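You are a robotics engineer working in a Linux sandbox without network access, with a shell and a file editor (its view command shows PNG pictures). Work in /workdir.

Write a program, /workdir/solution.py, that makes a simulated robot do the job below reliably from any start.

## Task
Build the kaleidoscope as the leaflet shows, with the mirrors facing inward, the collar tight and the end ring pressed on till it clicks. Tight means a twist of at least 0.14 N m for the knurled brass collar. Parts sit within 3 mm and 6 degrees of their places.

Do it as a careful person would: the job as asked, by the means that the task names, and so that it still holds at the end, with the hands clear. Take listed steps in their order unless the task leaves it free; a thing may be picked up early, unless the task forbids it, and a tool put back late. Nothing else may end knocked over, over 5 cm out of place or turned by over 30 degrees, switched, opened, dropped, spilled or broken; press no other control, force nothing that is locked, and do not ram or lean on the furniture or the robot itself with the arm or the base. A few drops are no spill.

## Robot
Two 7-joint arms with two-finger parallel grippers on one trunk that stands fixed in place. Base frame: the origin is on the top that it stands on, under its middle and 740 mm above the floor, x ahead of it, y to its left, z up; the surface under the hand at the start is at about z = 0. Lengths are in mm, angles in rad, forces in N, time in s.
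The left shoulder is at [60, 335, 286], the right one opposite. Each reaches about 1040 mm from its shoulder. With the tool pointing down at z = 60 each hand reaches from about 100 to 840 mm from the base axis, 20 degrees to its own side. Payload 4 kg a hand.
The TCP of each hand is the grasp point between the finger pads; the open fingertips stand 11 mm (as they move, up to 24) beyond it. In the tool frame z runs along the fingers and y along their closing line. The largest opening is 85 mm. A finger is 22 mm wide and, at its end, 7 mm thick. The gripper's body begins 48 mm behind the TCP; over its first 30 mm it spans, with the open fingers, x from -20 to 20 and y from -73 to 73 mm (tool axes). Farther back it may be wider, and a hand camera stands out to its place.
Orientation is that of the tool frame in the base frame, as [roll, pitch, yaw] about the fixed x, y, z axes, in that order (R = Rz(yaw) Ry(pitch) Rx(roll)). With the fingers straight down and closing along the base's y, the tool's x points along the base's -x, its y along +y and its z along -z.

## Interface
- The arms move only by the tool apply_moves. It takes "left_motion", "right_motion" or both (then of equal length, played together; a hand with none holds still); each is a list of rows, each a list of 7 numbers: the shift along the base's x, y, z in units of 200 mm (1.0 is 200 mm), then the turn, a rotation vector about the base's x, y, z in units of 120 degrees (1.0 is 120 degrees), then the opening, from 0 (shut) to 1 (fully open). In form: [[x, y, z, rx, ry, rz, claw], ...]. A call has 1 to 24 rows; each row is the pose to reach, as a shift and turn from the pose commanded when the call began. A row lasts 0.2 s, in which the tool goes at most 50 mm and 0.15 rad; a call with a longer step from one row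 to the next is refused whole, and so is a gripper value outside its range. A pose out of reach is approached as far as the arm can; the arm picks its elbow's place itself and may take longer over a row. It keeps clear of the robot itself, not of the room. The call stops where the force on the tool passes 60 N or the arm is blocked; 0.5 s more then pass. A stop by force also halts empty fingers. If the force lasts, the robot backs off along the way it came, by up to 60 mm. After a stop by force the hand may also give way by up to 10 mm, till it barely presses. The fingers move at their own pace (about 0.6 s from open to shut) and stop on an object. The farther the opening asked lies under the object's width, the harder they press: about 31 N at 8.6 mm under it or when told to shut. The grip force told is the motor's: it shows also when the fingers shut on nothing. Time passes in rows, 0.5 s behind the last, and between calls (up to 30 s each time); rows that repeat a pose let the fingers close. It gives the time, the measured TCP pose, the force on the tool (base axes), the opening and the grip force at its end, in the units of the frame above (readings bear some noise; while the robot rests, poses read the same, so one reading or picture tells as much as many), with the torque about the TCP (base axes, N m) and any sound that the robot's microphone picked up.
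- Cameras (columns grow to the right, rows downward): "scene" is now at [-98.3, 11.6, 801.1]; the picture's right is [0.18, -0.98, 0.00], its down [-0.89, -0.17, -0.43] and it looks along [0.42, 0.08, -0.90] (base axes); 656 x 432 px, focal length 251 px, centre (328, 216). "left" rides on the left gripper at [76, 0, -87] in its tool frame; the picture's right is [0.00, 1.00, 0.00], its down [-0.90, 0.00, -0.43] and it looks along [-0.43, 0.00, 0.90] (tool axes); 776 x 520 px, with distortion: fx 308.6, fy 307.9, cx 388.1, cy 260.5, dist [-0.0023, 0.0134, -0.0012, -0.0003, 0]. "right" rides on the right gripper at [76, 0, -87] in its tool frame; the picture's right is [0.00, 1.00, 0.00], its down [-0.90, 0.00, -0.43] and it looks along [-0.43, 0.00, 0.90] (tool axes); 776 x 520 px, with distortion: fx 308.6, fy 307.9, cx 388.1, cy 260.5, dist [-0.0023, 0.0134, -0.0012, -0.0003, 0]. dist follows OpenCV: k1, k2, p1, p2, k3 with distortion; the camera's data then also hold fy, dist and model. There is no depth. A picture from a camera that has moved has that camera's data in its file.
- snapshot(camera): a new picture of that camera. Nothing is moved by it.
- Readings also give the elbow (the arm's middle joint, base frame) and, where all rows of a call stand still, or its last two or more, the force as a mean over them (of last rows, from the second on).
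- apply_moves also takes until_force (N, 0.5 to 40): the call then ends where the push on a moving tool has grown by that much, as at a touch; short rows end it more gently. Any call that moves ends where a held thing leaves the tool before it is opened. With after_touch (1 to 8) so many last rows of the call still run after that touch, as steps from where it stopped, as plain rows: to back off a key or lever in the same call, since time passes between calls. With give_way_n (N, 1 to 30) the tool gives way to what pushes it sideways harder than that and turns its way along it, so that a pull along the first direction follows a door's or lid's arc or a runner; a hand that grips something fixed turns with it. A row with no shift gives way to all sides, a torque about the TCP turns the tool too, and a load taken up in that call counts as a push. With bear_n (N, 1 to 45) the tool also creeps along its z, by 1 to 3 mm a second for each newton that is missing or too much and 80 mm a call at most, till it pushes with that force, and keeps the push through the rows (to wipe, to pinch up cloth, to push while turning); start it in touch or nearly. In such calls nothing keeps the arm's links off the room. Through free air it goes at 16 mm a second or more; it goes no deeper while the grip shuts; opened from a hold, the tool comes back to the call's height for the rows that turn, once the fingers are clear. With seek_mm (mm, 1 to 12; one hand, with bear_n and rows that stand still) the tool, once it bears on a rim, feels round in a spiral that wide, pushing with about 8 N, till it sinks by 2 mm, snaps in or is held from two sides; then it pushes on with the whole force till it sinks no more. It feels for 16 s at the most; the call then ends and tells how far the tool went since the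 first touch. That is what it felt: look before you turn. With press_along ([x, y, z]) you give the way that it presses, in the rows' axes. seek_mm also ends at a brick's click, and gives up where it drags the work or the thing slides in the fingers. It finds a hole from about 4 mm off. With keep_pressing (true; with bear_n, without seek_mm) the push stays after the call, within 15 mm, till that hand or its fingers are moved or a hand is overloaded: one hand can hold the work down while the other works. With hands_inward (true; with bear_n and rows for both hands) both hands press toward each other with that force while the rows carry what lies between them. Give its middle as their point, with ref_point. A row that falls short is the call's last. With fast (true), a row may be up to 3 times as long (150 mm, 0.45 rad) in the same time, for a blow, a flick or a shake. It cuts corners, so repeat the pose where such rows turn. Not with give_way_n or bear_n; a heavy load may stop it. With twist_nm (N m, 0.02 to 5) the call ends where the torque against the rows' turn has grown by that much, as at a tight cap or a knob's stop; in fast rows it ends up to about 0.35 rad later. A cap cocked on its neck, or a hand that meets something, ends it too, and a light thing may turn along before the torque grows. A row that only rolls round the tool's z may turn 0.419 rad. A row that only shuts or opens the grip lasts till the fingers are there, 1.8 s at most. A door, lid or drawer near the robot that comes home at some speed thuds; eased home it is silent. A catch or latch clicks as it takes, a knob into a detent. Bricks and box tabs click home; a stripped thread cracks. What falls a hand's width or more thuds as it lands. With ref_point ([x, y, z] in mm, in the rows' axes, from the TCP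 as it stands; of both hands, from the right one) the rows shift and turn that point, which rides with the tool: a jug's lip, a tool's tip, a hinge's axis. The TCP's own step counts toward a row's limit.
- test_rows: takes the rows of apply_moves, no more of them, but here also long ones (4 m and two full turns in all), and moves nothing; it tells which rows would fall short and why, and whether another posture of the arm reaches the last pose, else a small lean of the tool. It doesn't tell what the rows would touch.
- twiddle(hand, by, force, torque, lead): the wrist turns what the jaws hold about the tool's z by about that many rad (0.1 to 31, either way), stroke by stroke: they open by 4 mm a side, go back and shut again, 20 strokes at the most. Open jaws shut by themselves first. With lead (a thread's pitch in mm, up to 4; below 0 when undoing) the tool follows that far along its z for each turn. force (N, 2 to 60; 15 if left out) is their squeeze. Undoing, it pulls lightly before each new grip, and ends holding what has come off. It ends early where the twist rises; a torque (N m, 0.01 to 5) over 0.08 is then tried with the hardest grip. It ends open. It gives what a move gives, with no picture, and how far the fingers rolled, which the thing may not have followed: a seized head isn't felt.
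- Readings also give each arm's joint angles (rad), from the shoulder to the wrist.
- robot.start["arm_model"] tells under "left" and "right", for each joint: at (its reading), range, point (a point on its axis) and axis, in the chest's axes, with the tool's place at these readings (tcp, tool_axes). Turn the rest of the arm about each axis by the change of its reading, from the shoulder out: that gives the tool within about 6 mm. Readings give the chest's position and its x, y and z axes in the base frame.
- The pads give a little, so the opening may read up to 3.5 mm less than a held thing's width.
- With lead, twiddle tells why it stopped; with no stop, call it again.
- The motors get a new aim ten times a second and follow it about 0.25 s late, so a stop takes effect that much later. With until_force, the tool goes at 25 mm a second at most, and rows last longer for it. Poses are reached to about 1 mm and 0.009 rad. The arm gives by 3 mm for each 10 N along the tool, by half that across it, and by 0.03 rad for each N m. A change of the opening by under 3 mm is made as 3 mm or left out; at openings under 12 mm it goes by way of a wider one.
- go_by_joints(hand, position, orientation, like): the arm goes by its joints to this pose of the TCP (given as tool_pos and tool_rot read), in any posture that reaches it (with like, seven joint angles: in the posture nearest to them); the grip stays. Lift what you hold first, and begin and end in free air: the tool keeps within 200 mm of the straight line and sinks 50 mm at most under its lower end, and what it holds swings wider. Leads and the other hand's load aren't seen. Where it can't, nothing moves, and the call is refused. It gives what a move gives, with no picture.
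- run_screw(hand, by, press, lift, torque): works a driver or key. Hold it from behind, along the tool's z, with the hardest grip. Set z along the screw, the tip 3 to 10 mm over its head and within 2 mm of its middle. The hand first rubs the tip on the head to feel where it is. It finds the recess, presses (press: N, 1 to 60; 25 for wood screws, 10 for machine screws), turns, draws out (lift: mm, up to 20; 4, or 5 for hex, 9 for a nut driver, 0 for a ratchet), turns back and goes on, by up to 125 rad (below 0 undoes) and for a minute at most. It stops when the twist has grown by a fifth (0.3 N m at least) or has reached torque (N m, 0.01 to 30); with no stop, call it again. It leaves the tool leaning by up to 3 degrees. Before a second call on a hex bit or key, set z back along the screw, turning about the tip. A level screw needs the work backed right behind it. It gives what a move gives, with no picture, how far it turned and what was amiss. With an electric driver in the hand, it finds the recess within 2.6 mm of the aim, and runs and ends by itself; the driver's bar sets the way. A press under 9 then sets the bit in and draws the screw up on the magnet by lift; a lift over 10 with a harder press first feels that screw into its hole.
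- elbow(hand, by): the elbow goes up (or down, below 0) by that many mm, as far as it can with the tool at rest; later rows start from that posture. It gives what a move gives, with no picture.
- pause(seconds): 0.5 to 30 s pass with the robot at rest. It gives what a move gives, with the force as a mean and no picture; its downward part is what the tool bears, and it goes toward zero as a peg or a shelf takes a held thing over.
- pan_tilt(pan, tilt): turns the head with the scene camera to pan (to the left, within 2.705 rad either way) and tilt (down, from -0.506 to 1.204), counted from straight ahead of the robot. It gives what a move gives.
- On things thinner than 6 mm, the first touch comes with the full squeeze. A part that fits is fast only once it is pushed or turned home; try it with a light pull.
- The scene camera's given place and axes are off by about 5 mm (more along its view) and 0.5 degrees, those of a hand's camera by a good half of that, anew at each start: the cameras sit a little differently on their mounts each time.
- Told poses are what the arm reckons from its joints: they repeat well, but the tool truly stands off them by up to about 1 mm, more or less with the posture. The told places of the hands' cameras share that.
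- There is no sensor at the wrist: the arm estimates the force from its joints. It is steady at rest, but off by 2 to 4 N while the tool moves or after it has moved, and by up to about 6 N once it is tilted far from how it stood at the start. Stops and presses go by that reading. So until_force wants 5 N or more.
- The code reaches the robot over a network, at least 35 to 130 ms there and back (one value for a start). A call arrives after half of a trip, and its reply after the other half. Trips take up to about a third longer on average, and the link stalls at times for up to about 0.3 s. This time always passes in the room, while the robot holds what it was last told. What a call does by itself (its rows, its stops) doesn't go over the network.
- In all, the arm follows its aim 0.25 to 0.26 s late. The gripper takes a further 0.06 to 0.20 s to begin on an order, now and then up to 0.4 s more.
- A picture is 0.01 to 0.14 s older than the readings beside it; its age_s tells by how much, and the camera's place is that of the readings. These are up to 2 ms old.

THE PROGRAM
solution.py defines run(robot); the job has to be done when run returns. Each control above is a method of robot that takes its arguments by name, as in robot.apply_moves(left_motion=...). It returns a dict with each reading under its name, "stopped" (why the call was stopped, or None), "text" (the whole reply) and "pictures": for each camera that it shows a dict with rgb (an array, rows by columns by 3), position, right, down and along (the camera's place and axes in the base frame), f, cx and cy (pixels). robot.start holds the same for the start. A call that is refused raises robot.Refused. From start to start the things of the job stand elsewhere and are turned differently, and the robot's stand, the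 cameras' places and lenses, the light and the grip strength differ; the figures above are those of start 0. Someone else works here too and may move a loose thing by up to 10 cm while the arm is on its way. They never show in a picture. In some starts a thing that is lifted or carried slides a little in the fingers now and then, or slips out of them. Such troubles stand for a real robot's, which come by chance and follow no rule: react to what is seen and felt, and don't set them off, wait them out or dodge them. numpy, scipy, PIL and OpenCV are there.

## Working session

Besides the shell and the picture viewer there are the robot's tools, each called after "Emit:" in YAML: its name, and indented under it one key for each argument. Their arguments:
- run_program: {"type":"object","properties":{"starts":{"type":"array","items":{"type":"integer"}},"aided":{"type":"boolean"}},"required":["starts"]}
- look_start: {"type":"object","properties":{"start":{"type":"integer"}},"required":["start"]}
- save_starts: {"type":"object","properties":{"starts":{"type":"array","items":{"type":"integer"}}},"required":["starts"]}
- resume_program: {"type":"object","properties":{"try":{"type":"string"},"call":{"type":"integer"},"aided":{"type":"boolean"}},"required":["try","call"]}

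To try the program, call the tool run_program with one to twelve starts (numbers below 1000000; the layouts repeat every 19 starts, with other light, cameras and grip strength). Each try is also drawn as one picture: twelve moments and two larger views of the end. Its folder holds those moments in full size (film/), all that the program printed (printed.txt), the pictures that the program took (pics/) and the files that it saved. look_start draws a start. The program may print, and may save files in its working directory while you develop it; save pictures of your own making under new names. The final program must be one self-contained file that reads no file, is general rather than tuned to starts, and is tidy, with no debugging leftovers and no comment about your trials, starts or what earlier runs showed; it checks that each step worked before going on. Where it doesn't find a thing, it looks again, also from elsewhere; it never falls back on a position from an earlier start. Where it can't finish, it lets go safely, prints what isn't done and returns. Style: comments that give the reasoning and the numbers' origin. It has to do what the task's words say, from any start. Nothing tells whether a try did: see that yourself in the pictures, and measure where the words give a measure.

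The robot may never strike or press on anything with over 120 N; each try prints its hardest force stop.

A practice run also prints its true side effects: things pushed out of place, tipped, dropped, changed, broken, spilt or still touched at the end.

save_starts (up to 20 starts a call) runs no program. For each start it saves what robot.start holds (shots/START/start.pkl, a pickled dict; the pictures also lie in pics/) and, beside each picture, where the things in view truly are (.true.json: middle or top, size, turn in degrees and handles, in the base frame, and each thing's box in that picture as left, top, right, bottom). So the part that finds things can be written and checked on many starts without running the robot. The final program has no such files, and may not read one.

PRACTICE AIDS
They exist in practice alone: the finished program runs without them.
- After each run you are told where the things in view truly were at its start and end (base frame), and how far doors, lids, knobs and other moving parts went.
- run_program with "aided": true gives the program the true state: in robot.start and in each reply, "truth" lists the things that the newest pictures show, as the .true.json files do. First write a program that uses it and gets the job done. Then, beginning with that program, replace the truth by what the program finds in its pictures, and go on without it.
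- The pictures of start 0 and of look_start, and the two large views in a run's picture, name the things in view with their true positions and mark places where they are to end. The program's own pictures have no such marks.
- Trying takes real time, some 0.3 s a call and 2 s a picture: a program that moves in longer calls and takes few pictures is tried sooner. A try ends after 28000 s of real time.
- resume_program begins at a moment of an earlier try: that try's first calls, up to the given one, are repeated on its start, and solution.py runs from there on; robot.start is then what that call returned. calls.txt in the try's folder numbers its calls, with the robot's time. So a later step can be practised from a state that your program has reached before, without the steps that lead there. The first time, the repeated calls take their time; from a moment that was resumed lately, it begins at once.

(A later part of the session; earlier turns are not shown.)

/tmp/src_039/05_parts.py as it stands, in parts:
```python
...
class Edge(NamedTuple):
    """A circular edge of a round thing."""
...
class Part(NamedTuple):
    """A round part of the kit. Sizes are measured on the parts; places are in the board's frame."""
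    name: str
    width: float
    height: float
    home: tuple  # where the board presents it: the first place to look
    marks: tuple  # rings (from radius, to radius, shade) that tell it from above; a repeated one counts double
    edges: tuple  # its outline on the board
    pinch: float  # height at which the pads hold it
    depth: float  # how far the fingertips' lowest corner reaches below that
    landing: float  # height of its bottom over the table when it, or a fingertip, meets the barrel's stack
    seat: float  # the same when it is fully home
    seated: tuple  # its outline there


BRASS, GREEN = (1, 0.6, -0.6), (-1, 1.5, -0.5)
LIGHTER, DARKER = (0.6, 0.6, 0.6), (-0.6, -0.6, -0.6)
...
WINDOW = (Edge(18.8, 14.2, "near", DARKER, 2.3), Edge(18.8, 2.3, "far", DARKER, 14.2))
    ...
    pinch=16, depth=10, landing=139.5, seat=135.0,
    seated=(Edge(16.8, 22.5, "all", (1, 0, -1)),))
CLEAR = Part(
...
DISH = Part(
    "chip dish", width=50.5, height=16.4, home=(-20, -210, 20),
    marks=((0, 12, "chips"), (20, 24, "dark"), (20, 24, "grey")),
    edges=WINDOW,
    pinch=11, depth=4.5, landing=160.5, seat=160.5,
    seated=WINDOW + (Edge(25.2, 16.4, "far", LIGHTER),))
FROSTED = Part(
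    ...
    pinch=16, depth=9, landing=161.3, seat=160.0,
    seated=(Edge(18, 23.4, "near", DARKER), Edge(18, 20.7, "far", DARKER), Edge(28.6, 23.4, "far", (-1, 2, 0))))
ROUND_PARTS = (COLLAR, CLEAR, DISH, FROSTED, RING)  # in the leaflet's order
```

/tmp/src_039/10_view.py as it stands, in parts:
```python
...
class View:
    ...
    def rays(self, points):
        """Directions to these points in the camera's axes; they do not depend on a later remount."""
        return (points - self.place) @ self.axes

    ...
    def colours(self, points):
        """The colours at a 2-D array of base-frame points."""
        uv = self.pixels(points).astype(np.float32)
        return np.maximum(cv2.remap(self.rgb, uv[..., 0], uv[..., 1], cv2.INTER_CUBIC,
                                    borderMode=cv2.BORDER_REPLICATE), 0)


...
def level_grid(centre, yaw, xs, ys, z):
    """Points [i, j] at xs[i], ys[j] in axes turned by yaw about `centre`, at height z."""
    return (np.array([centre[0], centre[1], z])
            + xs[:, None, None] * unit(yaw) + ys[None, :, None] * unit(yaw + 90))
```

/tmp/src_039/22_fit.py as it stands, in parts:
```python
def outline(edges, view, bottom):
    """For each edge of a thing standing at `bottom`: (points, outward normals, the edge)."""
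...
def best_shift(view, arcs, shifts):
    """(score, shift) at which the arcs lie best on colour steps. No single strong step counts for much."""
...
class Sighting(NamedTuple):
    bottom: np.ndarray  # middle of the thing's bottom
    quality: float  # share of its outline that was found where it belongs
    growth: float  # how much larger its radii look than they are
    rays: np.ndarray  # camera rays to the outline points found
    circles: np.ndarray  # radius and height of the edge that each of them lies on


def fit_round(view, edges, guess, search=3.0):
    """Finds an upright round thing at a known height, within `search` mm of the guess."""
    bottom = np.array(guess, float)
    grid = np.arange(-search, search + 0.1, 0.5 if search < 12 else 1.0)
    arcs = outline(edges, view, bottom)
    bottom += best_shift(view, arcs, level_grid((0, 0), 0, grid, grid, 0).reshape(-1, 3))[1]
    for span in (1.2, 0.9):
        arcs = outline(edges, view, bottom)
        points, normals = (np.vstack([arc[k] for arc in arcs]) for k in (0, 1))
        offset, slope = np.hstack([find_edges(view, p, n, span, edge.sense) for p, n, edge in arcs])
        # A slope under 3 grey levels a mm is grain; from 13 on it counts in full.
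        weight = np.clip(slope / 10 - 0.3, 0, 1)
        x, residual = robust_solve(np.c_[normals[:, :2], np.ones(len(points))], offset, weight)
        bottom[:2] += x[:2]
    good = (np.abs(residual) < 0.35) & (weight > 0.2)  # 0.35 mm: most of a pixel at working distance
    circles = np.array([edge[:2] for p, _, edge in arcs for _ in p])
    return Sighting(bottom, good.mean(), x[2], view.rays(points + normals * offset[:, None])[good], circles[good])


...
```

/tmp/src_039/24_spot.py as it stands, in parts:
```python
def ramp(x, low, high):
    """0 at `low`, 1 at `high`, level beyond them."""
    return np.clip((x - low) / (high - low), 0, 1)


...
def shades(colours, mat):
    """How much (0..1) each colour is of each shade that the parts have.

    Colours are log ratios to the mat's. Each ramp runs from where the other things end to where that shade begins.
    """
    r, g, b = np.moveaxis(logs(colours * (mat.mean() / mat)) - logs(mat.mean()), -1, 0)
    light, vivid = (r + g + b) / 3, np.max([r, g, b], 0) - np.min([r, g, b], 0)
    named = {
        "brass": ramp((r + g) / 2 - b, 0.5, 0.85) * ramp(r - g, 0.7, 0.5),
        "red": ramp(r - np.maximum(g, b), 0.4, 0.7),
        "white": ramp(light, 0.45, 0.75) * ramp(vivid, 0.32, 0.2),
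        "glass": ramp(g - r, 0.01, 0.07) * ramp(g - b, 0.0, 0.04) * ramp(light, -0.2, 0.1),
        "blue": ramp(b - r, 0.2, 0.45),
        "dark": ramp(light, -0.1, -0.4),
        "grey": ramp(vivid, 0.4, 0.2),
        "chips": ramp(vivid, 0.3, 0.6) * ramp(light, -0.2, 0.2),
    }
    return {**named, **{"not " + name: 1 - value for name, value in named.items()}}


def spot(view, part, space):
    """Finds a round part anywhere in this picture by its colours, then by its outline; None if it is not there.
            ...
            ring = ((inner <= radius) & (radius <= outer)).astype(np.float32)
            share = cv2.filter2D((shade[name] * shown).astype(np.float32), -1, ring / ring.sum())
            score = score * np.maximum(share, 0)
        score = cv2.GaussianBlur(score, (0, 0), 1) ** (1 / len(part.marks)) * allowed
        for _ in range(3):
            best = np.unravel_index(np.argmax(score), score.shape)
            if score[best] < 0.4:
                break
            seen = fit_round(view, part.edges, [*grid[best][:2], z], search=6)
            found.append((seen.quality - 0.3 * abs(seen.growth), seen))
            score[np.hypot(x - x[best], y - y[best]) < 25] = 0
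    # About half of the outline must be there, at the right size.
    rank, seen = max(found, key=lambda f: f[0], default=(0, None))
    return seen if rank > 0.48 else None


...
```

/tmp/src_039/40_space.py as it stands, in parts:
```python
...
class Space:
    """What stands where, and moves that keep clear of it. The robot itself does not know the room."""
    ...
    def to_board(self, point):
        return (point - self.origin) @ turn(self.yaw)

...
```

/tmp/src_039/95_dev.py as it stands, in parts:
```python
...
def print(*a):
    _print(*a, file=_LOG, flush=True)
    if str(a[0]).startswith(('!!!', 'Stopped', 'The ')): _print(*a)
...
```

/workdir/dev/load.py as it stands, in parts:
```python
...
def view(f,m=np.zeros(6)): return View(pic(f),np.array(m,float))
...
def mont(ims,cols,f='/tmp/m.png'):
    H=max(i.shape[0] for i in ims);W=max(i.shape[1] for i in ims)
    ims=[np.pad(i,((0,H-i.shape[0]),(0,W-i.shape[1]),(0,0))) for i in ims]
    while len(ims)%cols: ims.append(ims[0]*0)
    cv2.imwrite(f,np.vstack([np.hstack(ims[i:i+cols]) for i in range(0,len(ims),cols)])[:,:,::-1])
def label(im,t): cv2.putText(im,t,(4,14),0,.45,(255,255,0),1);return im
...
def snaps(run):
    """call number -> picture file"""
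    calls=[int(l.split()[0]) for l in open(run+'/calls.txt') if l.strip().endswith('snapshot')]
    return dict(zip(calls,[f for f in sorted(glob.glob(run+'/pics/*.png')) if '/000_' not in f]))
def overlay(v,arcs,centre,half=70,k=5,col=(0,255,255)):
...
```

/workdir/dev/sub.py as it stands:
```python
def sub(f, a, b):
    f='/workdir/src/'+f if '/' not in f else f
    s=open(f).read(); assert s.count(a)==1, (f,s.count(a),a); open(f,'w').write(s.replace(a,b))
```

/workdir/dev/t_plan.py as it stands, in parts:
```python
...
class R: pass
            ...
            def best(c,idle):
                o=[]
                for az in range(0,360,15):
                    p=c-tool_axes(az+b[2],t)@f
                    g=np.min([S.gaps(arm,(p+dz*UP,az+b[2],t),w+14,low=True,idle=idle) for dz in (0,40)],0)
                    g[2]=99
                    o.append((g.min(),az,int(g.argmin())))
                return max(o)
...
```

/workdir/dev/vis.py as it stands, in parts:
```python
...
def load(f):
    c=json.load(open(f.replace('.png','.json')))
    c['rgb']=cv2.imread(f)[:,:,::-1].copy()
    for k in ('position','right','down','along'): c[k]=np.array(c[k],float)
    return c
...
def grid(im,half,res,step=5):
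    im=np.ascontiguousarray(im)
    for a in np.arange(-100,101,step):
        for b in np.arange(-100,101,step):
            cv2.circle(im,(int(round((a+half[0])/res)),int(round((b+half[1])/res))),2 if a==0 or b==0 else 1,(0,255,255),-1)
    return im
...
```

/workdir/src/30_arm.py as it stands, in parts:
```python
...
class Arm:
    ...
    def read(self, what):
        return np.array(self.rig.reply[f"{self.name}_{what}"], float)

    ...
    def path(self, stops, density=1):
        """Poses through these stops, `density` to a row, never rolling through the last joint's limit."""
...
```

```bash
cd /workdir && cat dev/load.py && grep -E "spot|turned|snap|MISS" runs/040_start0/log.txt | tail -50; grep -E "spot|turned|MISS" runs/040_start2/log.txt | tail -50; sed -n '/^#6[5-9]/,/^#9[0-9]/p' runs/040_start2/log.txt | cut -c1-220 | head -50
```

```text
import glob,json,pickle,sys
exec(''.join(open(f).read() for f in sorted(glob.glob('/workdir/src/[0-8]*.py'))))
np.set_printoptions(precision=2,suppress=True,linewidth=170)
BOARDS=json.load(open('/workdir/dev/boards.json'))
def pic(f):
    c=json.load(open(f.replace('.png','.json')));c['rgb']=cv2.imread(f)[:,:,::-1].copy();return c
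def view(f,m=np.zeros(6)): return View(pic(f),np.array(m,float))
def patch(v,c,z,half=35,res=.15,yaw=0,g=.6):
    a=np.arange(-half,half+1e-6,res)
    im=v.colours(level_grid(c,yaw,-a,-a,z))
    return np.ascontiguousarray((np.clip(im/255,0,1)**g*255).astype(np.uint8))
def ring(im,r,half=35,res=.15,col=(0,255,255),c=(0,0)):
    for a in np.arange(0,360,15):
        cv2.circle(im,(int(round((half-c[1]+r*np.cos(np.radians(a)))/res)),int(round((half-c[0]+r*np.sin(np.radians(a)))/res))),1,col,-1)
    return im
def mont(ims,cols,f='/tmp/m.png'):
    H=max(i.shape[0] for i in ims);W=max(i.shape[1] for i in ims)
    ims=[np.pad(i,((0,H-i.shape[0]),(0,W-i.shape[1]),(0,0))) for i in ims]
    while len(ims)%cols: ims.append(ims[0]*0)
    cv2.imwrite(f,np.vstack([np.hstack(ims[i:i+cols]) for i in range(0,len(ims),cols)])[:,:,::-1])
def label(im,t): cv2.putText(im,t,(4,14),0,.45,(255,255,0),1);return im
M0=np.array([-.03,.05,2.9,-2.16e-3,-1.5e-3,-2.63e-3])
def snaps(run):
    """call number -> picture file"""
    calls=[int(l.split()[0]) for l in open(run+'/calls.txt') if l.strip().endswith('snapshot')]
    return dict(zip(calls,[f for f in sorted(glob.glob(run+'/pics/*.png')) if '/000_' not in f]))
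def overlay(v,arcs,centre,half=70,k=5,col=(0,255,255)):
    c=v.pixels(np.array(centre,float)).round().astype(int)
    im=np.pad((np.clip(v.rgb/255,0,1)**.7*255).astype(np.uint8),((half,half),(half,half),(0,0)))[c[1]:c[1]+2*half,c[0]:c[0]+2*half]
    im=cv2.resize(im,None,fx=k,fy=k,interpolation=cv2.INTER_CUBIC)
    for a,cl in arcs:
      for p,_,_ in a:
        for q in v.pixels(p): cv2.circle(im,tuple(((q-c+half+.5)*k-.5).round().astype(int)),1,cl,-1)
    return im
#2 snap left
#4 snap left
#6 snap left
#8 snap left
#10 snap left
#12 snap left
#14 snap left
    spot collar [453.33 282.66  20.  ] q0.96 g-0.01 board [ 80.02 170.15  20.  ] 
#33 snap left
!!! turned collar [ 89.5 241.9  28.   50. ] [([89.4, 242.3, 35.0], 180, None)]
#34 snap left
    spot collar NONE 
#37 snap left
    spot collar NONE 
#41 snap left
    spot collar NONE 
#43 snap left
    spot collar NONE 
#45 snap left
    spot collar NONE 
#47 snap left
    spot chip dish [113.62  84.41  20.  ] q0.98 g0.16 board [ -19.89 -210.28   20.  ] 
#67 snap left
!!! turned chip dish [ 90.  171.6  25.2  36.4] [([89.4, 171.6, 28.0], 180, None)]
#68 snap left
    spot chip dish NONE 
#70 snap left
    spot chip dish NONE 
#72 snap left
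    spot chip dish NONE 
#74 snap left
    spot chip dish NONE 
#76 snap left
    spot chip dish NONE 
#78 snap left
    spot end ring [177.59  20.9   20.  ] q0.92 g-0.04 board [  70.24 -209.93   20.  ] 
#96 snap left
!!! turned end ring [  90.  -244.6   28.5   43.4] [([89.6, -244.2, 32.0], 180, None)]
#97 snap left
    spot end ring NONE 
#99 snap left
    spot end ring NONE 
#102 snap left
    spot end ring NONE 
#104 snap left
    spot end ring [167.18 -17.6   20.  ] q0.50 g-0.01 board [  90.12 -244.5    20.  ] 
#106 snap left
    spot end ring NONE 
    spot collar [ 270.28 -129.67   20.  ] q0.92 g-0.15 board [ 80.07 169.79  20.  ] 
!!! turned collar [ 90. 242.  28.  50.] [([89.9, 242.4, 35.0], 180, None)]
    spot collar NONE 
    spot collar NONE 
    spot collar NONE 
    spot collar NONE 
    spot collar NONE 
    spot chip dish [ 170.9  -509.82   20.  ] q0.94 g0.11 board [ -20.43 -210.57   20.  ] 
!!! MISS #76 it slipped out of the fingers
    spot chip dish [ 281.07 -222.01   20.  ] q0.98 g0.14 board [90.26 77.04 20.  ] 
!!! MISS #84 it slipped out of the fingers
    spot chip dish [ 267.98 -225.72   20.  ] q0.98 g0.13 board [77.17 73.36 20.  ] 
    spot chip dish [ 267.25 -225.98   20.  ] q0.98 g0.16 board [76.43 73.1  20.  ] 
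!!! turned chip dish [ 90.  108.4  25.2  36.4] [([92.3, 118.0, 45.0], 90, None)]
    spot chip dish NONE 
    spot chip dish NONE 
    spot chip dish NONE 
    spot chip dish NONE 
    spot chip dish NONE 
    spot end ring [ 261.19 -509.71   20.  ] q0.88 g-0.07 board [  69.86 -210.63   20.  ] 
!!! turned end ring [  24.  -237.7   28.5   43.4] [([24.6, -236.8, 32.0], 180, None)]
    spot end ring NONE 
    spot end ring NONE 
    spot end ring NONE 
    spot end ring [ 216.71 -535.5    20.  ] q0.54 g0.10 board [  25.32 -236.33   20.  ] 
    spot end ring NONE 
#65 R t132 n4 [ 169.5 -512.1   93.8] az60.2 tl10.0 roll-50 q7 -36 sw1 [-71.  17.  -1. 140. -15.  30.] F [-0.9, 1.4, -2.7] w 65.9
#66 snap right
    spot chip dish [ 170.9  -509.82   20.  ] q0.94 g0.11 board [ -20.43 -210.57   20.  ] 
#67 R t134 n9 uf6 [ 169.5 -512.4   49.1] az60.1 tl9.9 roll-50 q7 -32 sw3 [-73.  27.  -4. 143. -19.  18.] F [0.5, 0.4, -2.3] w 65.9
    settle #67 err [ 0.21 -0.    0.11] 
#68 R t136 n1 [ 169.6 -512.7   49.3] az60.1 tl9.9 roll-50 q7 -32 sw3 [-73.  26.  -4. 143. -19.  18.] F [0.3, 0.0, -2.4] w 50.0
#69 R t137 n3 [ 169.6 -512.2   94.5] az60.2 tl9.9 roll-50 q7 -36 sw1 [-70.  17.   1. 140. -15.  30.] F [1.3, 0.2, -2.1] w 50.0
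#70 R t142 n16 [ 280.9 -221.8   93.8] az-255.1 tl10.2 roll-88 q7 -102 sw16 [-19.  22. -39. 140.   9.  23.] F [1.2, 0.6, -1.8] w 50.0
#71 R t146 n16 uf6 [ 282.2 -222.6   49.2] az-255.1 tl10.1 roll-88 q7 -105 sw14 [ -8.  29. -27. 143.  15.  11.] F [0.0, 0.8, -0.3] w 50.0 TOUCH
#72 R t148 n1 [ 282.2 -222.6   49.2] az-255.1 tl10.1 roll-88 q7 -105 sw14 [ -8.  29. -27. 143.  15.  11.] F [0.0, 0.9, -1.1] w 65.2
#73 R t149 n4 [ 282.5 -226.4   45.6] az-254.6 tl34.8 roll-61 q7 -80 sw37 [-48.  52. -48. 138.  14.  19.] F [1.8, 1.6, -1.1] w 65.2
#74 R t151 n1 [ 282.3 -226.6   45.6] az-254.7 tl34.8 roll-61 q7 -80 sw37 [-48.  52. -48. 138.  14.  19.] F [0.9, 1.4, -0.3] w 50.0
#75 R t152 n13 [ 282.  -223.    75.5] az-255.1 tl17.2 roll-79 q7 -95 sw22 [-28.  30. -43. 141.   9.  18.] F [0.5, 1.0, -1.5] w 0.0 stopped in row 4 (right hand): the held thing left the tool; the commanded pose is now th
#76 R t153 n1 [ 282.2 -223.    75.4] az-255.1 tl17.2 roll-79 q7 -95 sw22 [-28.  30. -43. 141.   9.  18.] F [1.2, 0.2, -1.4] w 60.4
!!! MISS #76 it slipped out of the fingers
#77 R t155 n6 [ 282.1 -222.6  229.5] az-255.1 tl17.1 roll-80 q7 -67 sw-0 [-70.   0. -73. 125. -19.  60.] F [0.8, -0.1, -0.3] w 60.4
    plan_part chip dish cost 11 right tilt 0 pick 105 put 75 
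#78 R t157 n4 [ 280.4 -218.9   92.3] az-255.0 tl0.1 roll-102 q7 -132 sw15 [ -4.  21. -38. 138.  28.  28.] F [0.5, 1.4, -1.0] w 66.3
#79 snap right
    spot chip dish [ 281.07 -222.01   20.  ] q0.98 g0.14 board [90.26 77.04 20.  ] 
#80 R t160 n10 uf6 [ 281.6 -222.7   47.8] az-254.9 tl-0.0 roll-101 q7 -144 sw13 [  7.  28. -24. 142.  42.  17.] F [-0.9, -0.2, 0.0] w 66.3
    settle #81 err [0.18 0.29 0.31] 
#82 R t163 n1 [ 280.8 -221.9   47.6] az-254.9 tl-0.0 roll-101 q7 -144 sw12 [  8.  28. -23. 142.  42.  16.] F [0.6, 0.8, -0.9] w 49.6
#83 R t165 n3 [ 280.7 -221.7   92.7] az-255.0 tl-0.1 roll-101 q7 -132 sw15 [ -5.  21. -38. 139.  29.  28.] F [0.0, -0.4, -1.1] w 9.1 stopped in row 3 (right hand): the held thing left the tool; the commanded pose is now 
#84 R t166 n1 [ 280.6 -221.7   92.6] az-255.0 tl-0.1 roll-101 q7 -132 sw15 [ -5.  21. -38. 139.  29.  28.] F [-0.2, -0.3, -1.0] w 60.0
!!! MISS #84 it slipped out of the fingers
#85 R t168 n5 [ 280.5 -222.1  230. ] az-254.9 tl-0.1 roll-101 q7 -96 sw-3 [-26.  -3. -49. 124.  -2.  58.] F [0.2, 0.8, -0.6] w 60.0
    plan_part chip dish cost 7 right tilt 0 pick 105 put 75 
#86 R t169 n4 [ 281.1 -221.    93. ] az-254.9 tl-0.0 roll-101 q7 -133 sw16 [ -5.  21. -39. 138.  29.  28.] F [0.0, -0.9, -0.4] w 67.3
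#87 snap right
    spot chip dish [ 267.98 -225.72   20.  ] q0.98 g0.13 board [77.17 73.36 20.  ] 
    plan_part chip dish cost 18 left tilt 0 pick 90 put 75 [1.0s]
#88 R t172 n5 [ 280.8 -221.6  229.8] az-255.0 tl-0.1 roll-101 q7 -96 sw-3 [-30.  -3. -53. 124.  -2.  58.] F [0.9, 0.4, -1.0] w 67.3
#89 R t174 n3 [ 281.3 -221.2  289.8] az-254.9 tl-0.0 roll-101 q7 -89 sw-11 [-30.  -9. -47. 115.  -7.  71.] F [0.5, 0.6, -1.2] w 67.3
#90 R t177 n10 [ 148.4 -596.   289.8] az-252.1 tl0.1 roll-1 q7 -2 sw3 [-47.  -3.  24. 112.   1.  70.] F [-0.5, 0.3, 0.0] w 67.3
```

```bash
cd /workdir && cat > dev/t_flip.py <<'EOF'
exec(open('/workdir/dev/load.py').read())
import re
def cases(run):
    """spot calls: (view, part name, origin, yaw, call)"""
    V=pickle.load(open(run+'/vision.pkl','rb')); S=snaps(run)
    looks={v['call']:v for v in V if v['kind']=='look'}
    for v in V:
        if v['kind']=='spot' and v['call'] in S:
            l=looks[v['call']]
            yield view(S[v['call']], np.zeros(6) if l['mount'] is None else l['mount']), v['args'][0], v['args'][1], v['call']
def flipped(run):
    out={}
    call=0
    for l in open(run+'/log.txt'):
        m=re.match(r'#(\d+)',l)
        if m: call=int(m[1])
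        m=re.match(r'!!! turned (.*?) \[.*\(\[(.*)\], (\d+)',l)
        if m and m[3]=='180': out[m[1]]=(call,np.array(eval(m[2])))
    return out
class Sp:
    def __init__(s,o,y): s.origin,s.yaw=o,y
    to_base=Space.to_base; to_board=Space.to_board
PARTS={p.name:p for p in ROUND_PARTS}
if __name__=='__main__':
    ims=[]
    for run in sys.argv[2:]:
        F=flipped(run)
        for v,n,sp,c in cases(run):
            if n==sys.argv[1] and n in F and c>F[n][0]:
                s=Sp(*sp); p=s.to_base(*F[n][1])
                d=np.linalg.norm(v.place-p)
                half=int(46*308/d)
                im=overlay(v,[],p,half,5); im=cv2.resize(im,(300,300),interpolation=cv2.INTER_AREA)
                ims.append(label(im,'%s %d'%(run[-7:],c)))
    mont(ims,5)
EOF
python3 dev/t_flip.py collar runs/040_start0 runs/040_start5 runs/040_start2 && cp /tmp/m.png /tmp/m1.png; python3 dev/t_flip.py "chip dish" runs/040_start0 runs/040_start5 && cp /tmp/m.png /tmp/m2.png;  python3 dev/t_flip.py "end ring" runs/040_start0 runs/040_start5 runs/040_start2 && cp /tmp/m.png /tmp/m3.png
```

```text
(no output)
```

View /tmp/m1.png

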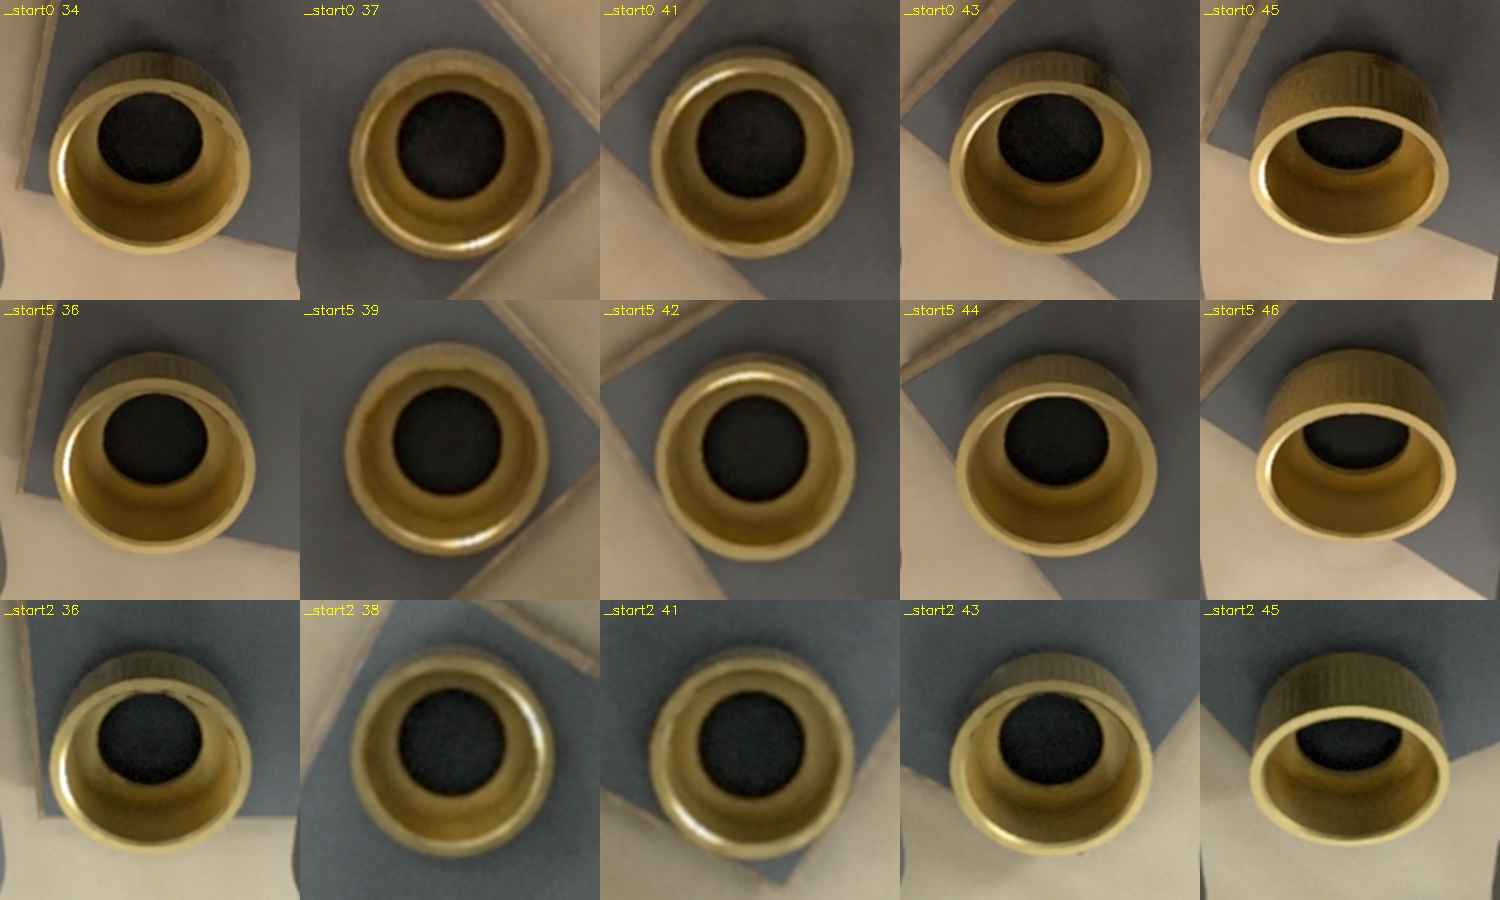

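View /tmp/m2.png

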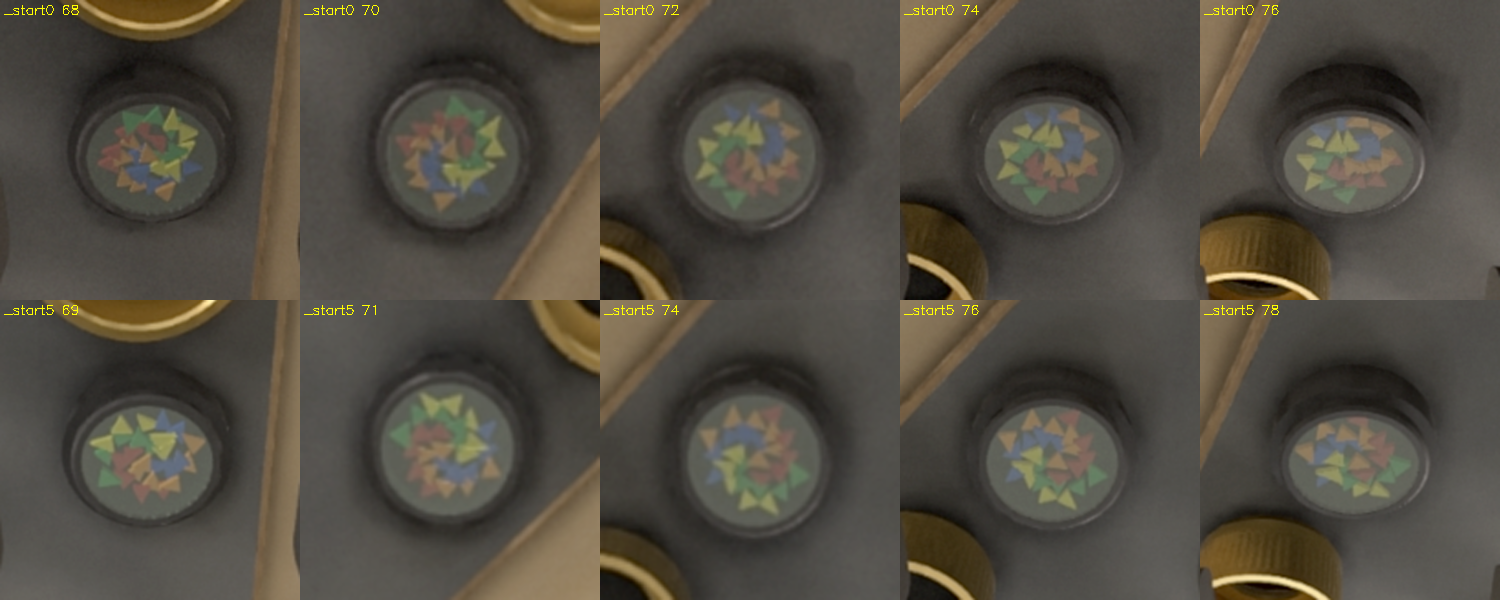

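View /tmp/m3.png

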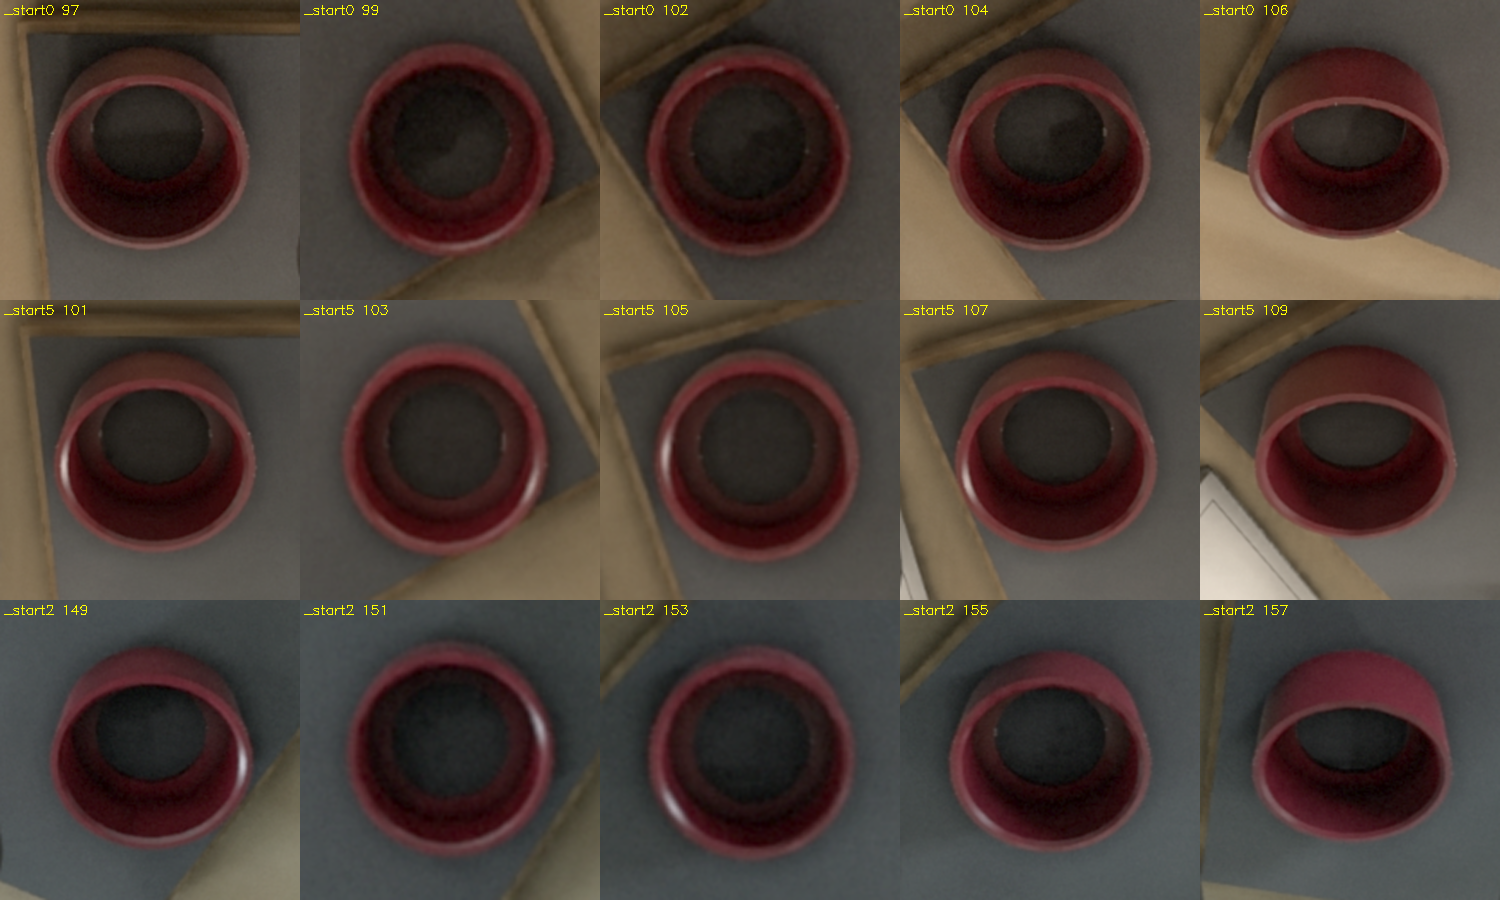

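```bash
cd /workdir && cat > dev/t_flip2.py <<'EOF'
exec(open('/workdir/dev/t_flip.py').read().split("if __name__")[0])
def data(name):
    for run in ['runs/040_start0','runs/040_start5','runs/040_start2']:
        F=flipped(run)
        for v,n,sp,c in cases(run):
            if n==name and n in F and c>F[n][0]:
                s=Sp(*sp); p=s.to_base(*F[n][1][:2],20)
                yield v,p
def scan(name,rs,hs,arc,sense,bore=None):
    D=list(data(name)); best=[]
    for r in rs:
        for h in hs:
            e=(Edge(r,h,arc,sense,bore),)
            sc=np.mean([best_shift(v,outline(e,v,p),np.zeros((1,3)))[0] for v,p in D])
            best.append((sc,r,h))
    best.sort(reverse=True); print(name,arc,sense,np.round(best[:3],2).tolist())
A=np.arange
scan('collar',A(22,27,.25),A(28,32,.5),'all',LIGHTER)
scan('collar',A(26,30,.25),A(28,32,.5),'far',(-1,-.3,1.3))
scan('collar',A(26,30,.25),A(0,4,.5),'near',(-1,-.3,1.3))
scan('collar',A(15,19,.25),A(0,12,.5),'all',BRASS)
scan('chip dish',A(17,22,.25),A(10,18,.5),'all',DARKER)
scan('chip dish',A(17,22,.25),A(10,18,.5),'all',(0.5,-1,-.5))
scan('end ring',A(23,28,.25),A(21,25,.5),'far',LIGHTER)
scan('end ring',A(23,28,.25),A(21,25,.5),'all',(1,0,0))
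scan('end ring',A(16,20,.25),A(0,5,.5),'all',(1.5,-1.5,0))
scan('end ring',A(27,30,.25),A(21,25,.5),'far',(-1.5,1.5,0))
EOF
python3 dev/t_flip2.py
```

```text
collar all (0.6, 0.6, 0.6) [[0.57, 24.5, 28.0], [0.57, 24.75, 28.0], [0.57, 24.5, 28.5]]
collar far (-1, -0.3, 1.3) [[0.57, 28.0, 29.5], [0.57, 28.25, 29.5], [0.57, 28.25, 29.0]]
collar near (-1, -0.3, 1.3) [[0.41, 27.5, 3.5], [0.41, 27.25, 3.0], [0.4, 27.5, 3.0]]
collar all (1, 0.6, -0.6) [[0.57, 16.5, 9.0], [0.57, 16.5, 8.5], [0.57, 16.5, 9.5]]
chip dish all (-0.6, -0.6, -0.6) [[0.45, 19.25, 15.0], [0.45, 19.0, 15.0], [0.45, 19.0, 15.5]]
chip dish all (0.5, -1, -0.5) [[0.35, 19.0, 15.0], [0.35, 19.25, 15.0], [0.35, 19.25, 14.5]]
end ring far (0.6, 0.6, 0.6) [[0.41, 24.0, 24.5], [0.41, 24.25, 24.0], [0.4, 25.5, 22.5]]
end ring all (1, 0, 0) [[0.4, 25.5, 22.5], [0.4, 25.5, 23.0], [0.4, 25.75, 22.5]]
end ring all (1.5, -1.5, 0) [[0.29, 17.75, 2.5], [0.29, 17.75, 3.0], [0.29, 18.0, 2.5]]
end ring far (-1.5, 1.5, 0) [[0.45, 29.0, 23.5], [0.45, 29.25, 23.5], [0.45, 29.25, 23.0]]
```

```bash
cd /workdir && cat dev/sub.py && python3 - <<'EOF'
import sys; sys.path.insert(0,'dev')
from sub import sub
sub('src/05_parts.py','''    seated: tuple  # its outline there
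''','''    seated: tuple  # its outline there
    overturned: tuple = ()  # its outline upside down, as it may lie after a fall; a pane has no wrong side
''')
sub('src/05_parts.py','''    seated=(Edge(16.8, 22.5, "all", (1, 0, -1)),))''','''    seated=(Edge(16.8, 22.5, "all", (1, 0, -1)),),
    overturned=(Edge(16.6, 8.5, "far", BRASS), Edge(24.6, 28.5, "all", LIGHTER)))''')
sub('src/05_parts.py','''    seated=WINDOW + (Edge(25.2, 16.4, "far", LIGHTER),))''','''    seated=WINDOW + (Edge(25.2, 16.4, "far", LIGHTER),),
    overturned=(Edge(19.1, 15, "all", DARKER),))''')
sub('src/05_parts.py','''Edge(28.6, 23.4, "far", (-1, 2, 0))))''','''Edge(28.6, 23.4, "far", (-1, 2, 0))),
    overturned=(Edge(28.9, 23.3, "far", (-1.5, 1.5, 0)), Edge(25.6, 22.8, "all", (1, 0, 0)),
                Edge(17.8, 2.6, "far", (1.5, -1.5, 0))))''')
sub('src/22_fit.py','''    circles: np.ndarray  # radius and height of the edge that each of them lies on
''','''    circles: np.ndarray  # radius and height of the edge that each of them lies on
    edges: tuple  # the outline that was sought
''')
sub('src/22_fit.py','''    return Sighting(bottom, good.mean(), x[2], view.rays(points + normals * offset[:, None])[good], circles[good])''',
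'''    rays = view.rays(points + normals * offset[:, None])
    return Sighting(bottom, good.mean(), x[2], rays[good], circles[good], edges)''')
sub('src/24_spot.py','''            seen = fit_round(view, part.edges, [*grid[best][:2], z], search=6)
            found.append((seen.quality - 0.3 * abs(seen.growth), seen))
''','''            # Either way up it shows much the same circles, so upside down has to fit clearly better.
            for edges, doubt in ((part.edges, 0.0), (part.overturned, 0.15)):
                if edges:
                    seen = fit_round(view, edges, [*grid[best][:2], z], search=6)
                    found.append((seen.quality - 0.3 * abs(seen.growth) - doubt, seen))
''')
EOF
cat > dev/t_flip3.py <<'EOF'
exec(open('/workdir/dev/t_flip.py').read().split("if __name__")[0])
from multiprocessing import Pool
_fit=fit_round
LOG=[]
def fit_round(view,edges,guess,search=3.0):
    r=_fit(view,edges,guess,search); LOG.append(r); return r
def one(run):
    out=[]
    try: F=flipped(run); C=list(cases(run))
    except Exception as e: return []
    for v,n,sp,c in C:
        part=PARTS[n]
        if not part.overturned: continue
        LOG.clear(); s=Sp(*sp)
        r=spot(v,part,s)
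        rk=lambda e: max([x.quality-.3*abs(x.growth) for x in LOG if x.edges is e],default=0)
        fl=n in F and c>F[n][0]
        err=(s.to_board(r.bottom)[:2]-F[n][1][:2]).round(1) if fl and r else None
        out.append((run[5:],c,n,fl,None if r is None else r.edges is part.overturned,round(rk(part.edges),2),round(rk(part.overturned),2),err))
    return out
if __name__=='__main__':
    runs=[r for a in sys.argv[1:] for r in sorted(glob.glob('runs/%s*'%a))]
    R=sum(Pool(8).map(one,runs),[])
    up=[r for r in R if not r[3] and r[4] is False]
    for n in PARTS:
        d=[r[5]-r[6] for r in up if r[2]==n]
        if d: print(n,len(d),'upright margin',np.percentile(d,[0,2,10,50]).round(2),'max flipped rank',max(r[6] for r in up if r[2]==n))
    for r in R:
        if r[3] or r[4] is not False or r[5]-r[6]<0.05: print(*r)
EOF
nproc; time python3 dev/t_flip3.py 040
```

```text
def sub(f, a, b):
    f='/workdir/src/'+f if '/' not in f else f
    s=open(f).read(); assert s.count(a)==1, (f,s.count(a),a); open(f,'w').write(s.replace(a,b))
2
collar 3 upright margin [0.65 0.65 0.65 0.67] max flipped rank 0.27
chip dish 6 upright margin [0.57 0.58 0.64 0.74] max flipped rank 0.33
end ring 3 upright margin [0.57 0.57 0.58 0.63] max flipped rank 0.29
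040_start0 34 collar True True 0.11 0.7 [ 0.4 -0.4]
040_start0 37 collar True True 0.36 0.63 [0.2 0.1]
040_start0 41 collar True True 0.21 0.65 [ 0.2 -0.2]
040_start0 43 collar True None -2.29 0.47 None
040_start0 45 collar True None 0.1 0.55 None
040_start0 68 chip dish True True 0.45 0.93 [0.2 0.4]
040_start0 70 chip dish True True 0.32 0.94 [0.1 0.3]
040_start0 72 chip dish True None 0.05 0.15 None
040_start0 74 chip dish True True 0.31 0.89 [0.4 0.6]
040_start0 76 chip dish True None 0.21 0.17 None
040_start0 97 end ring True True 0.46 0.82 [ 0.9 -0.4]
040_start0 99 end ring True True 0.38 0.63 [0.5 0.6]
040_start0 102 end ring True True 0.24 0.67 [ 0.5 -0.1]
040_start0 104 end ring True True 0.49 0.76 [ 0.3 -0.6]
040_start0 106 end ring True True 0.09 0.72 [ 0.3 -0.4]
040_start2 36 collar True True 0.09 0.65 [-0.1 -0.8]
040_start2 38 collar True None 0.29 0.55 None
040_start2 41 collar True True 0.24 0.64 [-0.5  0. ]
040_start2 43 collar True True 0.14 0.66 [-0.3 -0.2]
040_start2 45 collar True None 0.21 0.41 None
040_start2 114 chip dish False None 0.16 0.31 None
040_start2 116 chip dish False None 0.2 0.23 None
040_start2 118 chip dish False None 0.14 0.19 None
040_start2 120 chip dish False None 0.21 0.12 None
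040_start2 122 chip dish False None 0.23 0.3 None
040_start2 149 end ring True True 0.47 0.73 [0.9 0.5]
040_start2 151 end ring True True 0.33 0.65 [0.8 0.8]
040_start2 153 end ring True True 0.32 0.64 [0.1 0.7]
040_start2 155 end ring True True 0.51 0.79 [0.4 0.3]
040_start2 157 end ring True True 0.48 0.72 [0.4 0.4]
040_start5 36 collar True None 0.18 0.47 None
040_start5 39 collar True True 0.22 0.67 [-1.7 -0.1]
040_start5 42 collar True True 0.3 0.68 [-1.7 -0.2]
040_start5 44 collar True None -1.29 0.51 None
040_start5 46 collar True None 0.1 0.53 None
040_start5 69 chip dish True True 0.42 0.96 [-1.2 -0.6]
040_start5 71 chip dish True None 0.19 0.13 None
040_start5 74 chip dish True None 0.2 0.23 None
040_start5 76 chip dish True None 0.02 -0.06 None
040_start5 78 chip dish True None 0 0 None
040_start5 101 end ring True True 0.52 0.89 [-1.3  0.7]
040_start5 103 end ring True True 0.36 0.73 [-1.2  1.4]
040_start5 105 end ring True True 0.36 0.78 [-1.6  1.9]
040_start5 107 end ring True True 0.53 0.87 [-1.7  0.9]
040_start5 109 end ring True True 0.07 0.76 [-1.7  0.4]
real	0m6.262s
user	0m10.511s
sys	0m1.142s
```

```bash
cd /workdir && cat > dev/t_flip4.py <<'EOF'
exec(open('/workdir/dev/t_flip2.py').read().split("A=np")[0])
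def test(name,edges):
    R=[fit_round(v,edges,p+[1,1,0],6) for v,p in data(name)]
    print(name,[tuple(e[:3]) for e in edges],'\n   ',np.round([r.quality-.3*abs(r.growth) for r in R],2),'g',np.round(np.mean([r.growth for r in R]),2))
OUT=(-1,-.3,1.3)
test('collar',(Edge(16.6,8.5,'far',BRASS),Edge(28.1,29.5,'far',OUT)))
test('collar',(Edge(16.7,7.5,'far',BRASS),Edge(28.1,29.5,'far',OUT),Edge(28.1,.9,'near',OUT)))
test('collar',(Edge(16.7,7.5,'far',BRASS),Edge(28.1,29.5,'far',OUT)))
test('collar',(Edge(16.7,6,'far',BRASS),Edge(28.1,29.5,'far',OUT)))
test('collar',(Edge(16.7,7.5,'far',BRASS),Edge(28.1,29.5,'far',OUT),Edge(24.8,30,'far',LIGHTER)))
test('collar',(Edge(16.7,7.5,'far',BRASS),Edge(28.1,29.5,'far',OUT),Edge(24.2,30,'far',LIGHTER)))
test('end ring',(Edge(28.9, 23.3, "far", (-1.5, 1.5, 0)), Edge(25.6, 22.8, "all", (1, 0, 0)),Edge(17.8, 2.6, "far", (1.5, -1.5, 0))))
test('end ring',(Edge(28.9, 23.3, "far", (-1.5, 1.5, 0)), Edge(25.6, 22.8, "all", (1, 0, 0))))
test('end ring',(Edge(28.9, 23.3, "far", (-1.5, 1.5, 0)), Edge(25.6, 23.3, "all", (1.5, 0, 0))))
test('chip dish',(Edge(19.1,15,'all',DARKER),))
for v,p in data('chip dish'):
    mat=np.median(v.colours(level_grid(p,0,np.arange(-45,46,5.),np.arange(-45,46,5.),20)).reshape(-1,3),0)
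    a=np.arange(-32,33,2.);g=level_grid(p,0,a,a,20+.85*16.4);sh=shades(v.colours(g),mat);r=np.hypot(*np.meshgrid(a,a))
    print([round(sh[n][(r>=i)&(r<=o)].mean(),2) for i,o,n in DISH.marks])
EOF
python3 dev/t_flip4.py
```

```text
collar [(16.6, 8.5, 'far'), (28.1, 29.5, 'far')] 
    [0.76 0.87 0.97 0.74 0.58 0.8  0.93 0.97 0.74 0.6  0.84 0.81 0.82 0.83 0.65] g -0.01
collar [(16.7, 7.5, 'far'), (28.1, 29.5, 'far'), (28.1, 0.9, 'near')] 
    [0.69 0.75 0.78 0.52 0.59 0.57 0.85 0.74 0.5  0.66 0.69 0.67 0.63 0.61 0.54] g -0.11
collar [(16.7, 7.5, 'far'), (28.1, 29.5, 'far')] 
    [0.87 0.85 0.95 0.85 0.81 0.76 0.94 0.92 0.76 0.79 0.86 0.83 0.81 0.89 0.67] g -0.03
collar [(16.7, 6, 'far'), (28.1, 29.5, 'far')] 
    [0.58 0.75 0.77 0.54 0.55 0.5  0.81 0.82 0.57 0.49 0.62 0.73 0.77 0.58 0.52] g 0.01
collar [(16.7, 7.5, 'far'), (28.1, 29.5, 'far'), (24.8, 30, 'far')] 
    [0.78 0.54 0.71 0.69 0.68 0.75 0.64 0.69 0.75 0.76 0.75 0.54 0.61 0.74 0.67] g 0.0
collar [(16.7, 7.5, 'far'), (28.1, 29.5, 'far'), (24.2, 30, 'far')] 
    [0.66 0.67 0.7  0.63 0.52 0.51 0.62 0.72 0.55 0.5  0.59 0.6  0.55 0.63 0.51] g -0.03
end ring [(28.9, 23.3, 'far'), (25.6, 22.8, 'all'), (17.8, 2.6, 'far')] 
    [0.82 0.63 0.67 0.75 0.64 0.9  0.73 0.8  0.87 0.77 0.74 0.65 0.65 0.81 0.7 ] g -0.06
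end ring [(28.9, 23.3, 'far'), (25.6, 22.8, 'all')] 
    [0.84 0.66 0.74 0.76 0.65 0.87 0.79 0.86 0.81 0.74 0.73 0.67 0.72 0.77 0.73] g -0.09
end ring [(28.9, 23.3, 'far'), (25.6, 23.3, 'all')] 
    [0.63 0.64 0.72 0.66 0.59 0.68 0.75 0.82 0.67 0.63 0.58 0.64 0.74 0.6  0.54] g -0.11
chip dish [(19.1, 15, 'all')] 
    [0.93 0.94 0.93 0.89 0.98 0.96 0.98 0.98 0.99 0.98] g -0.09
[np.float32(0.3), np.float32(0.8), np.float32(1.0)]
[np.float32(0.15), np.float32(0.75), np.float32(1.0)]
[np.float32(0.09), np.float32(0.66), np.float32(1.0)]
[np.float32(0.12), np.float32(0.5), np.float32(1.0)]
[np.float32(0.04), np.float32(0.43), np.float32(1.0)]
[np.float32(0.17), np.float32(0.77), np.float32(1.0)]
[np.float32(0.08), np.float32(0.75), np.float32(1.0)]
[np.float32(0.07), np.float32(0.65), np.float32(1.0)]
[np.float32(0.08), np.float32(0.53), np.float32(1.0)]
[np.float32(0.06), np.float32(0.48), np.float32(1.0)]
```

```bash
cd /workdir && python3 - <<'EOF'
import sys; sys.path.insert(0,'dev')
from sub import sub
sub('src/05_parts.py','''Edge(16.6, 8.5, "far", BRASS), Edge(24.6, 28.5, "all", LIGHTER)''','''Edge(16.7, 7.5, "far", BRASS), Edge(28.1, 29.5, "far", (-1, -0.3, 1.3))''')
sub('src/24_spot.py','''            # Either way up it shows much the same circles, so upside down has to fit clearly better.
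            for edges, doubt in ((part.edges, 0.0), (part.overturned, 0.15)):
                if edges:
                    seen = fit_round(view, edges, [*grid[best][:2], z], search=6)
                    found.append((seen.quality - 0.3 * abs(seen.growth) - doubt, seen))
''','''            for edges in filter(None, (part.edges, part.overturned)):
                seen = fit_round(view, edges, [*grid[best][:2], z], search=6)
                found.append((seen.quality - 0.3 * abs(seen.growth), seen))
''')
sub('src/24_spot.py','''ramp(vivid, 0.3, 0.6) * ramp(light, -0.2, 0.2)''','''ramp(vivid, 0.2, 0.45) * ramp(light, -0.35, 0.0)''')
EOF
python3 dev/t_flip4.py | tail -10;  time python3 dev/t_flip3.py 040 | grep -v "True True"
```

```text
[np.float32(0.55), np.float32(0.8), np.float32(1.0)]
[np.float32(0.4), np.float32(0.75), np.float32(1.0)]
[np.float32(0.3), np.float32(0.66), np.float32(1.0)]
[np.float32(0.37), np.float32(0.5), np.float32(1.0)]
[np.float32(0.21), np.float32(0.43), np.float32(1.0)]
[np.float32(0.42), np.float32(0.77), np.float32(1.0)]
[np.float32(0.3), np.float32(0.75), np.float32(1.0)]
[np.float32(0.27), np.float32(0.65), np.float32(1.0)]
[np.float32(0.31), np.float32(0.53), np.float32(1.0)]
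[np.float32(0.26), np.float32(0.48), np.float32(1.0)]
collar 3 upright margin [0.64 0.64 0.66 0.76] max flipped rank 0.23
chip dish 6 upright margin [0.71 0.71 0.71 0.74] max flipped rank 0.23
end ring 3 upright margin [0.57 0.57 0.58 0.63] max flipped rank 0.29
040_start0 76 chip dish True None 0.21 0.28 None
040_start2 114 chip dish False None 0.16 0.31 None
040_start2 116 chip dish False None 0.12 0.19 None
040_start2 118 chip dish False None 0.18 0.19 None
040_start2 120 chip dish False None 0.21 0.21 None
040_start2 122 chip dish False None 0.25 0.34 None
real	0m4.905s
user	0m8.268s
sys	0m0.978s
```

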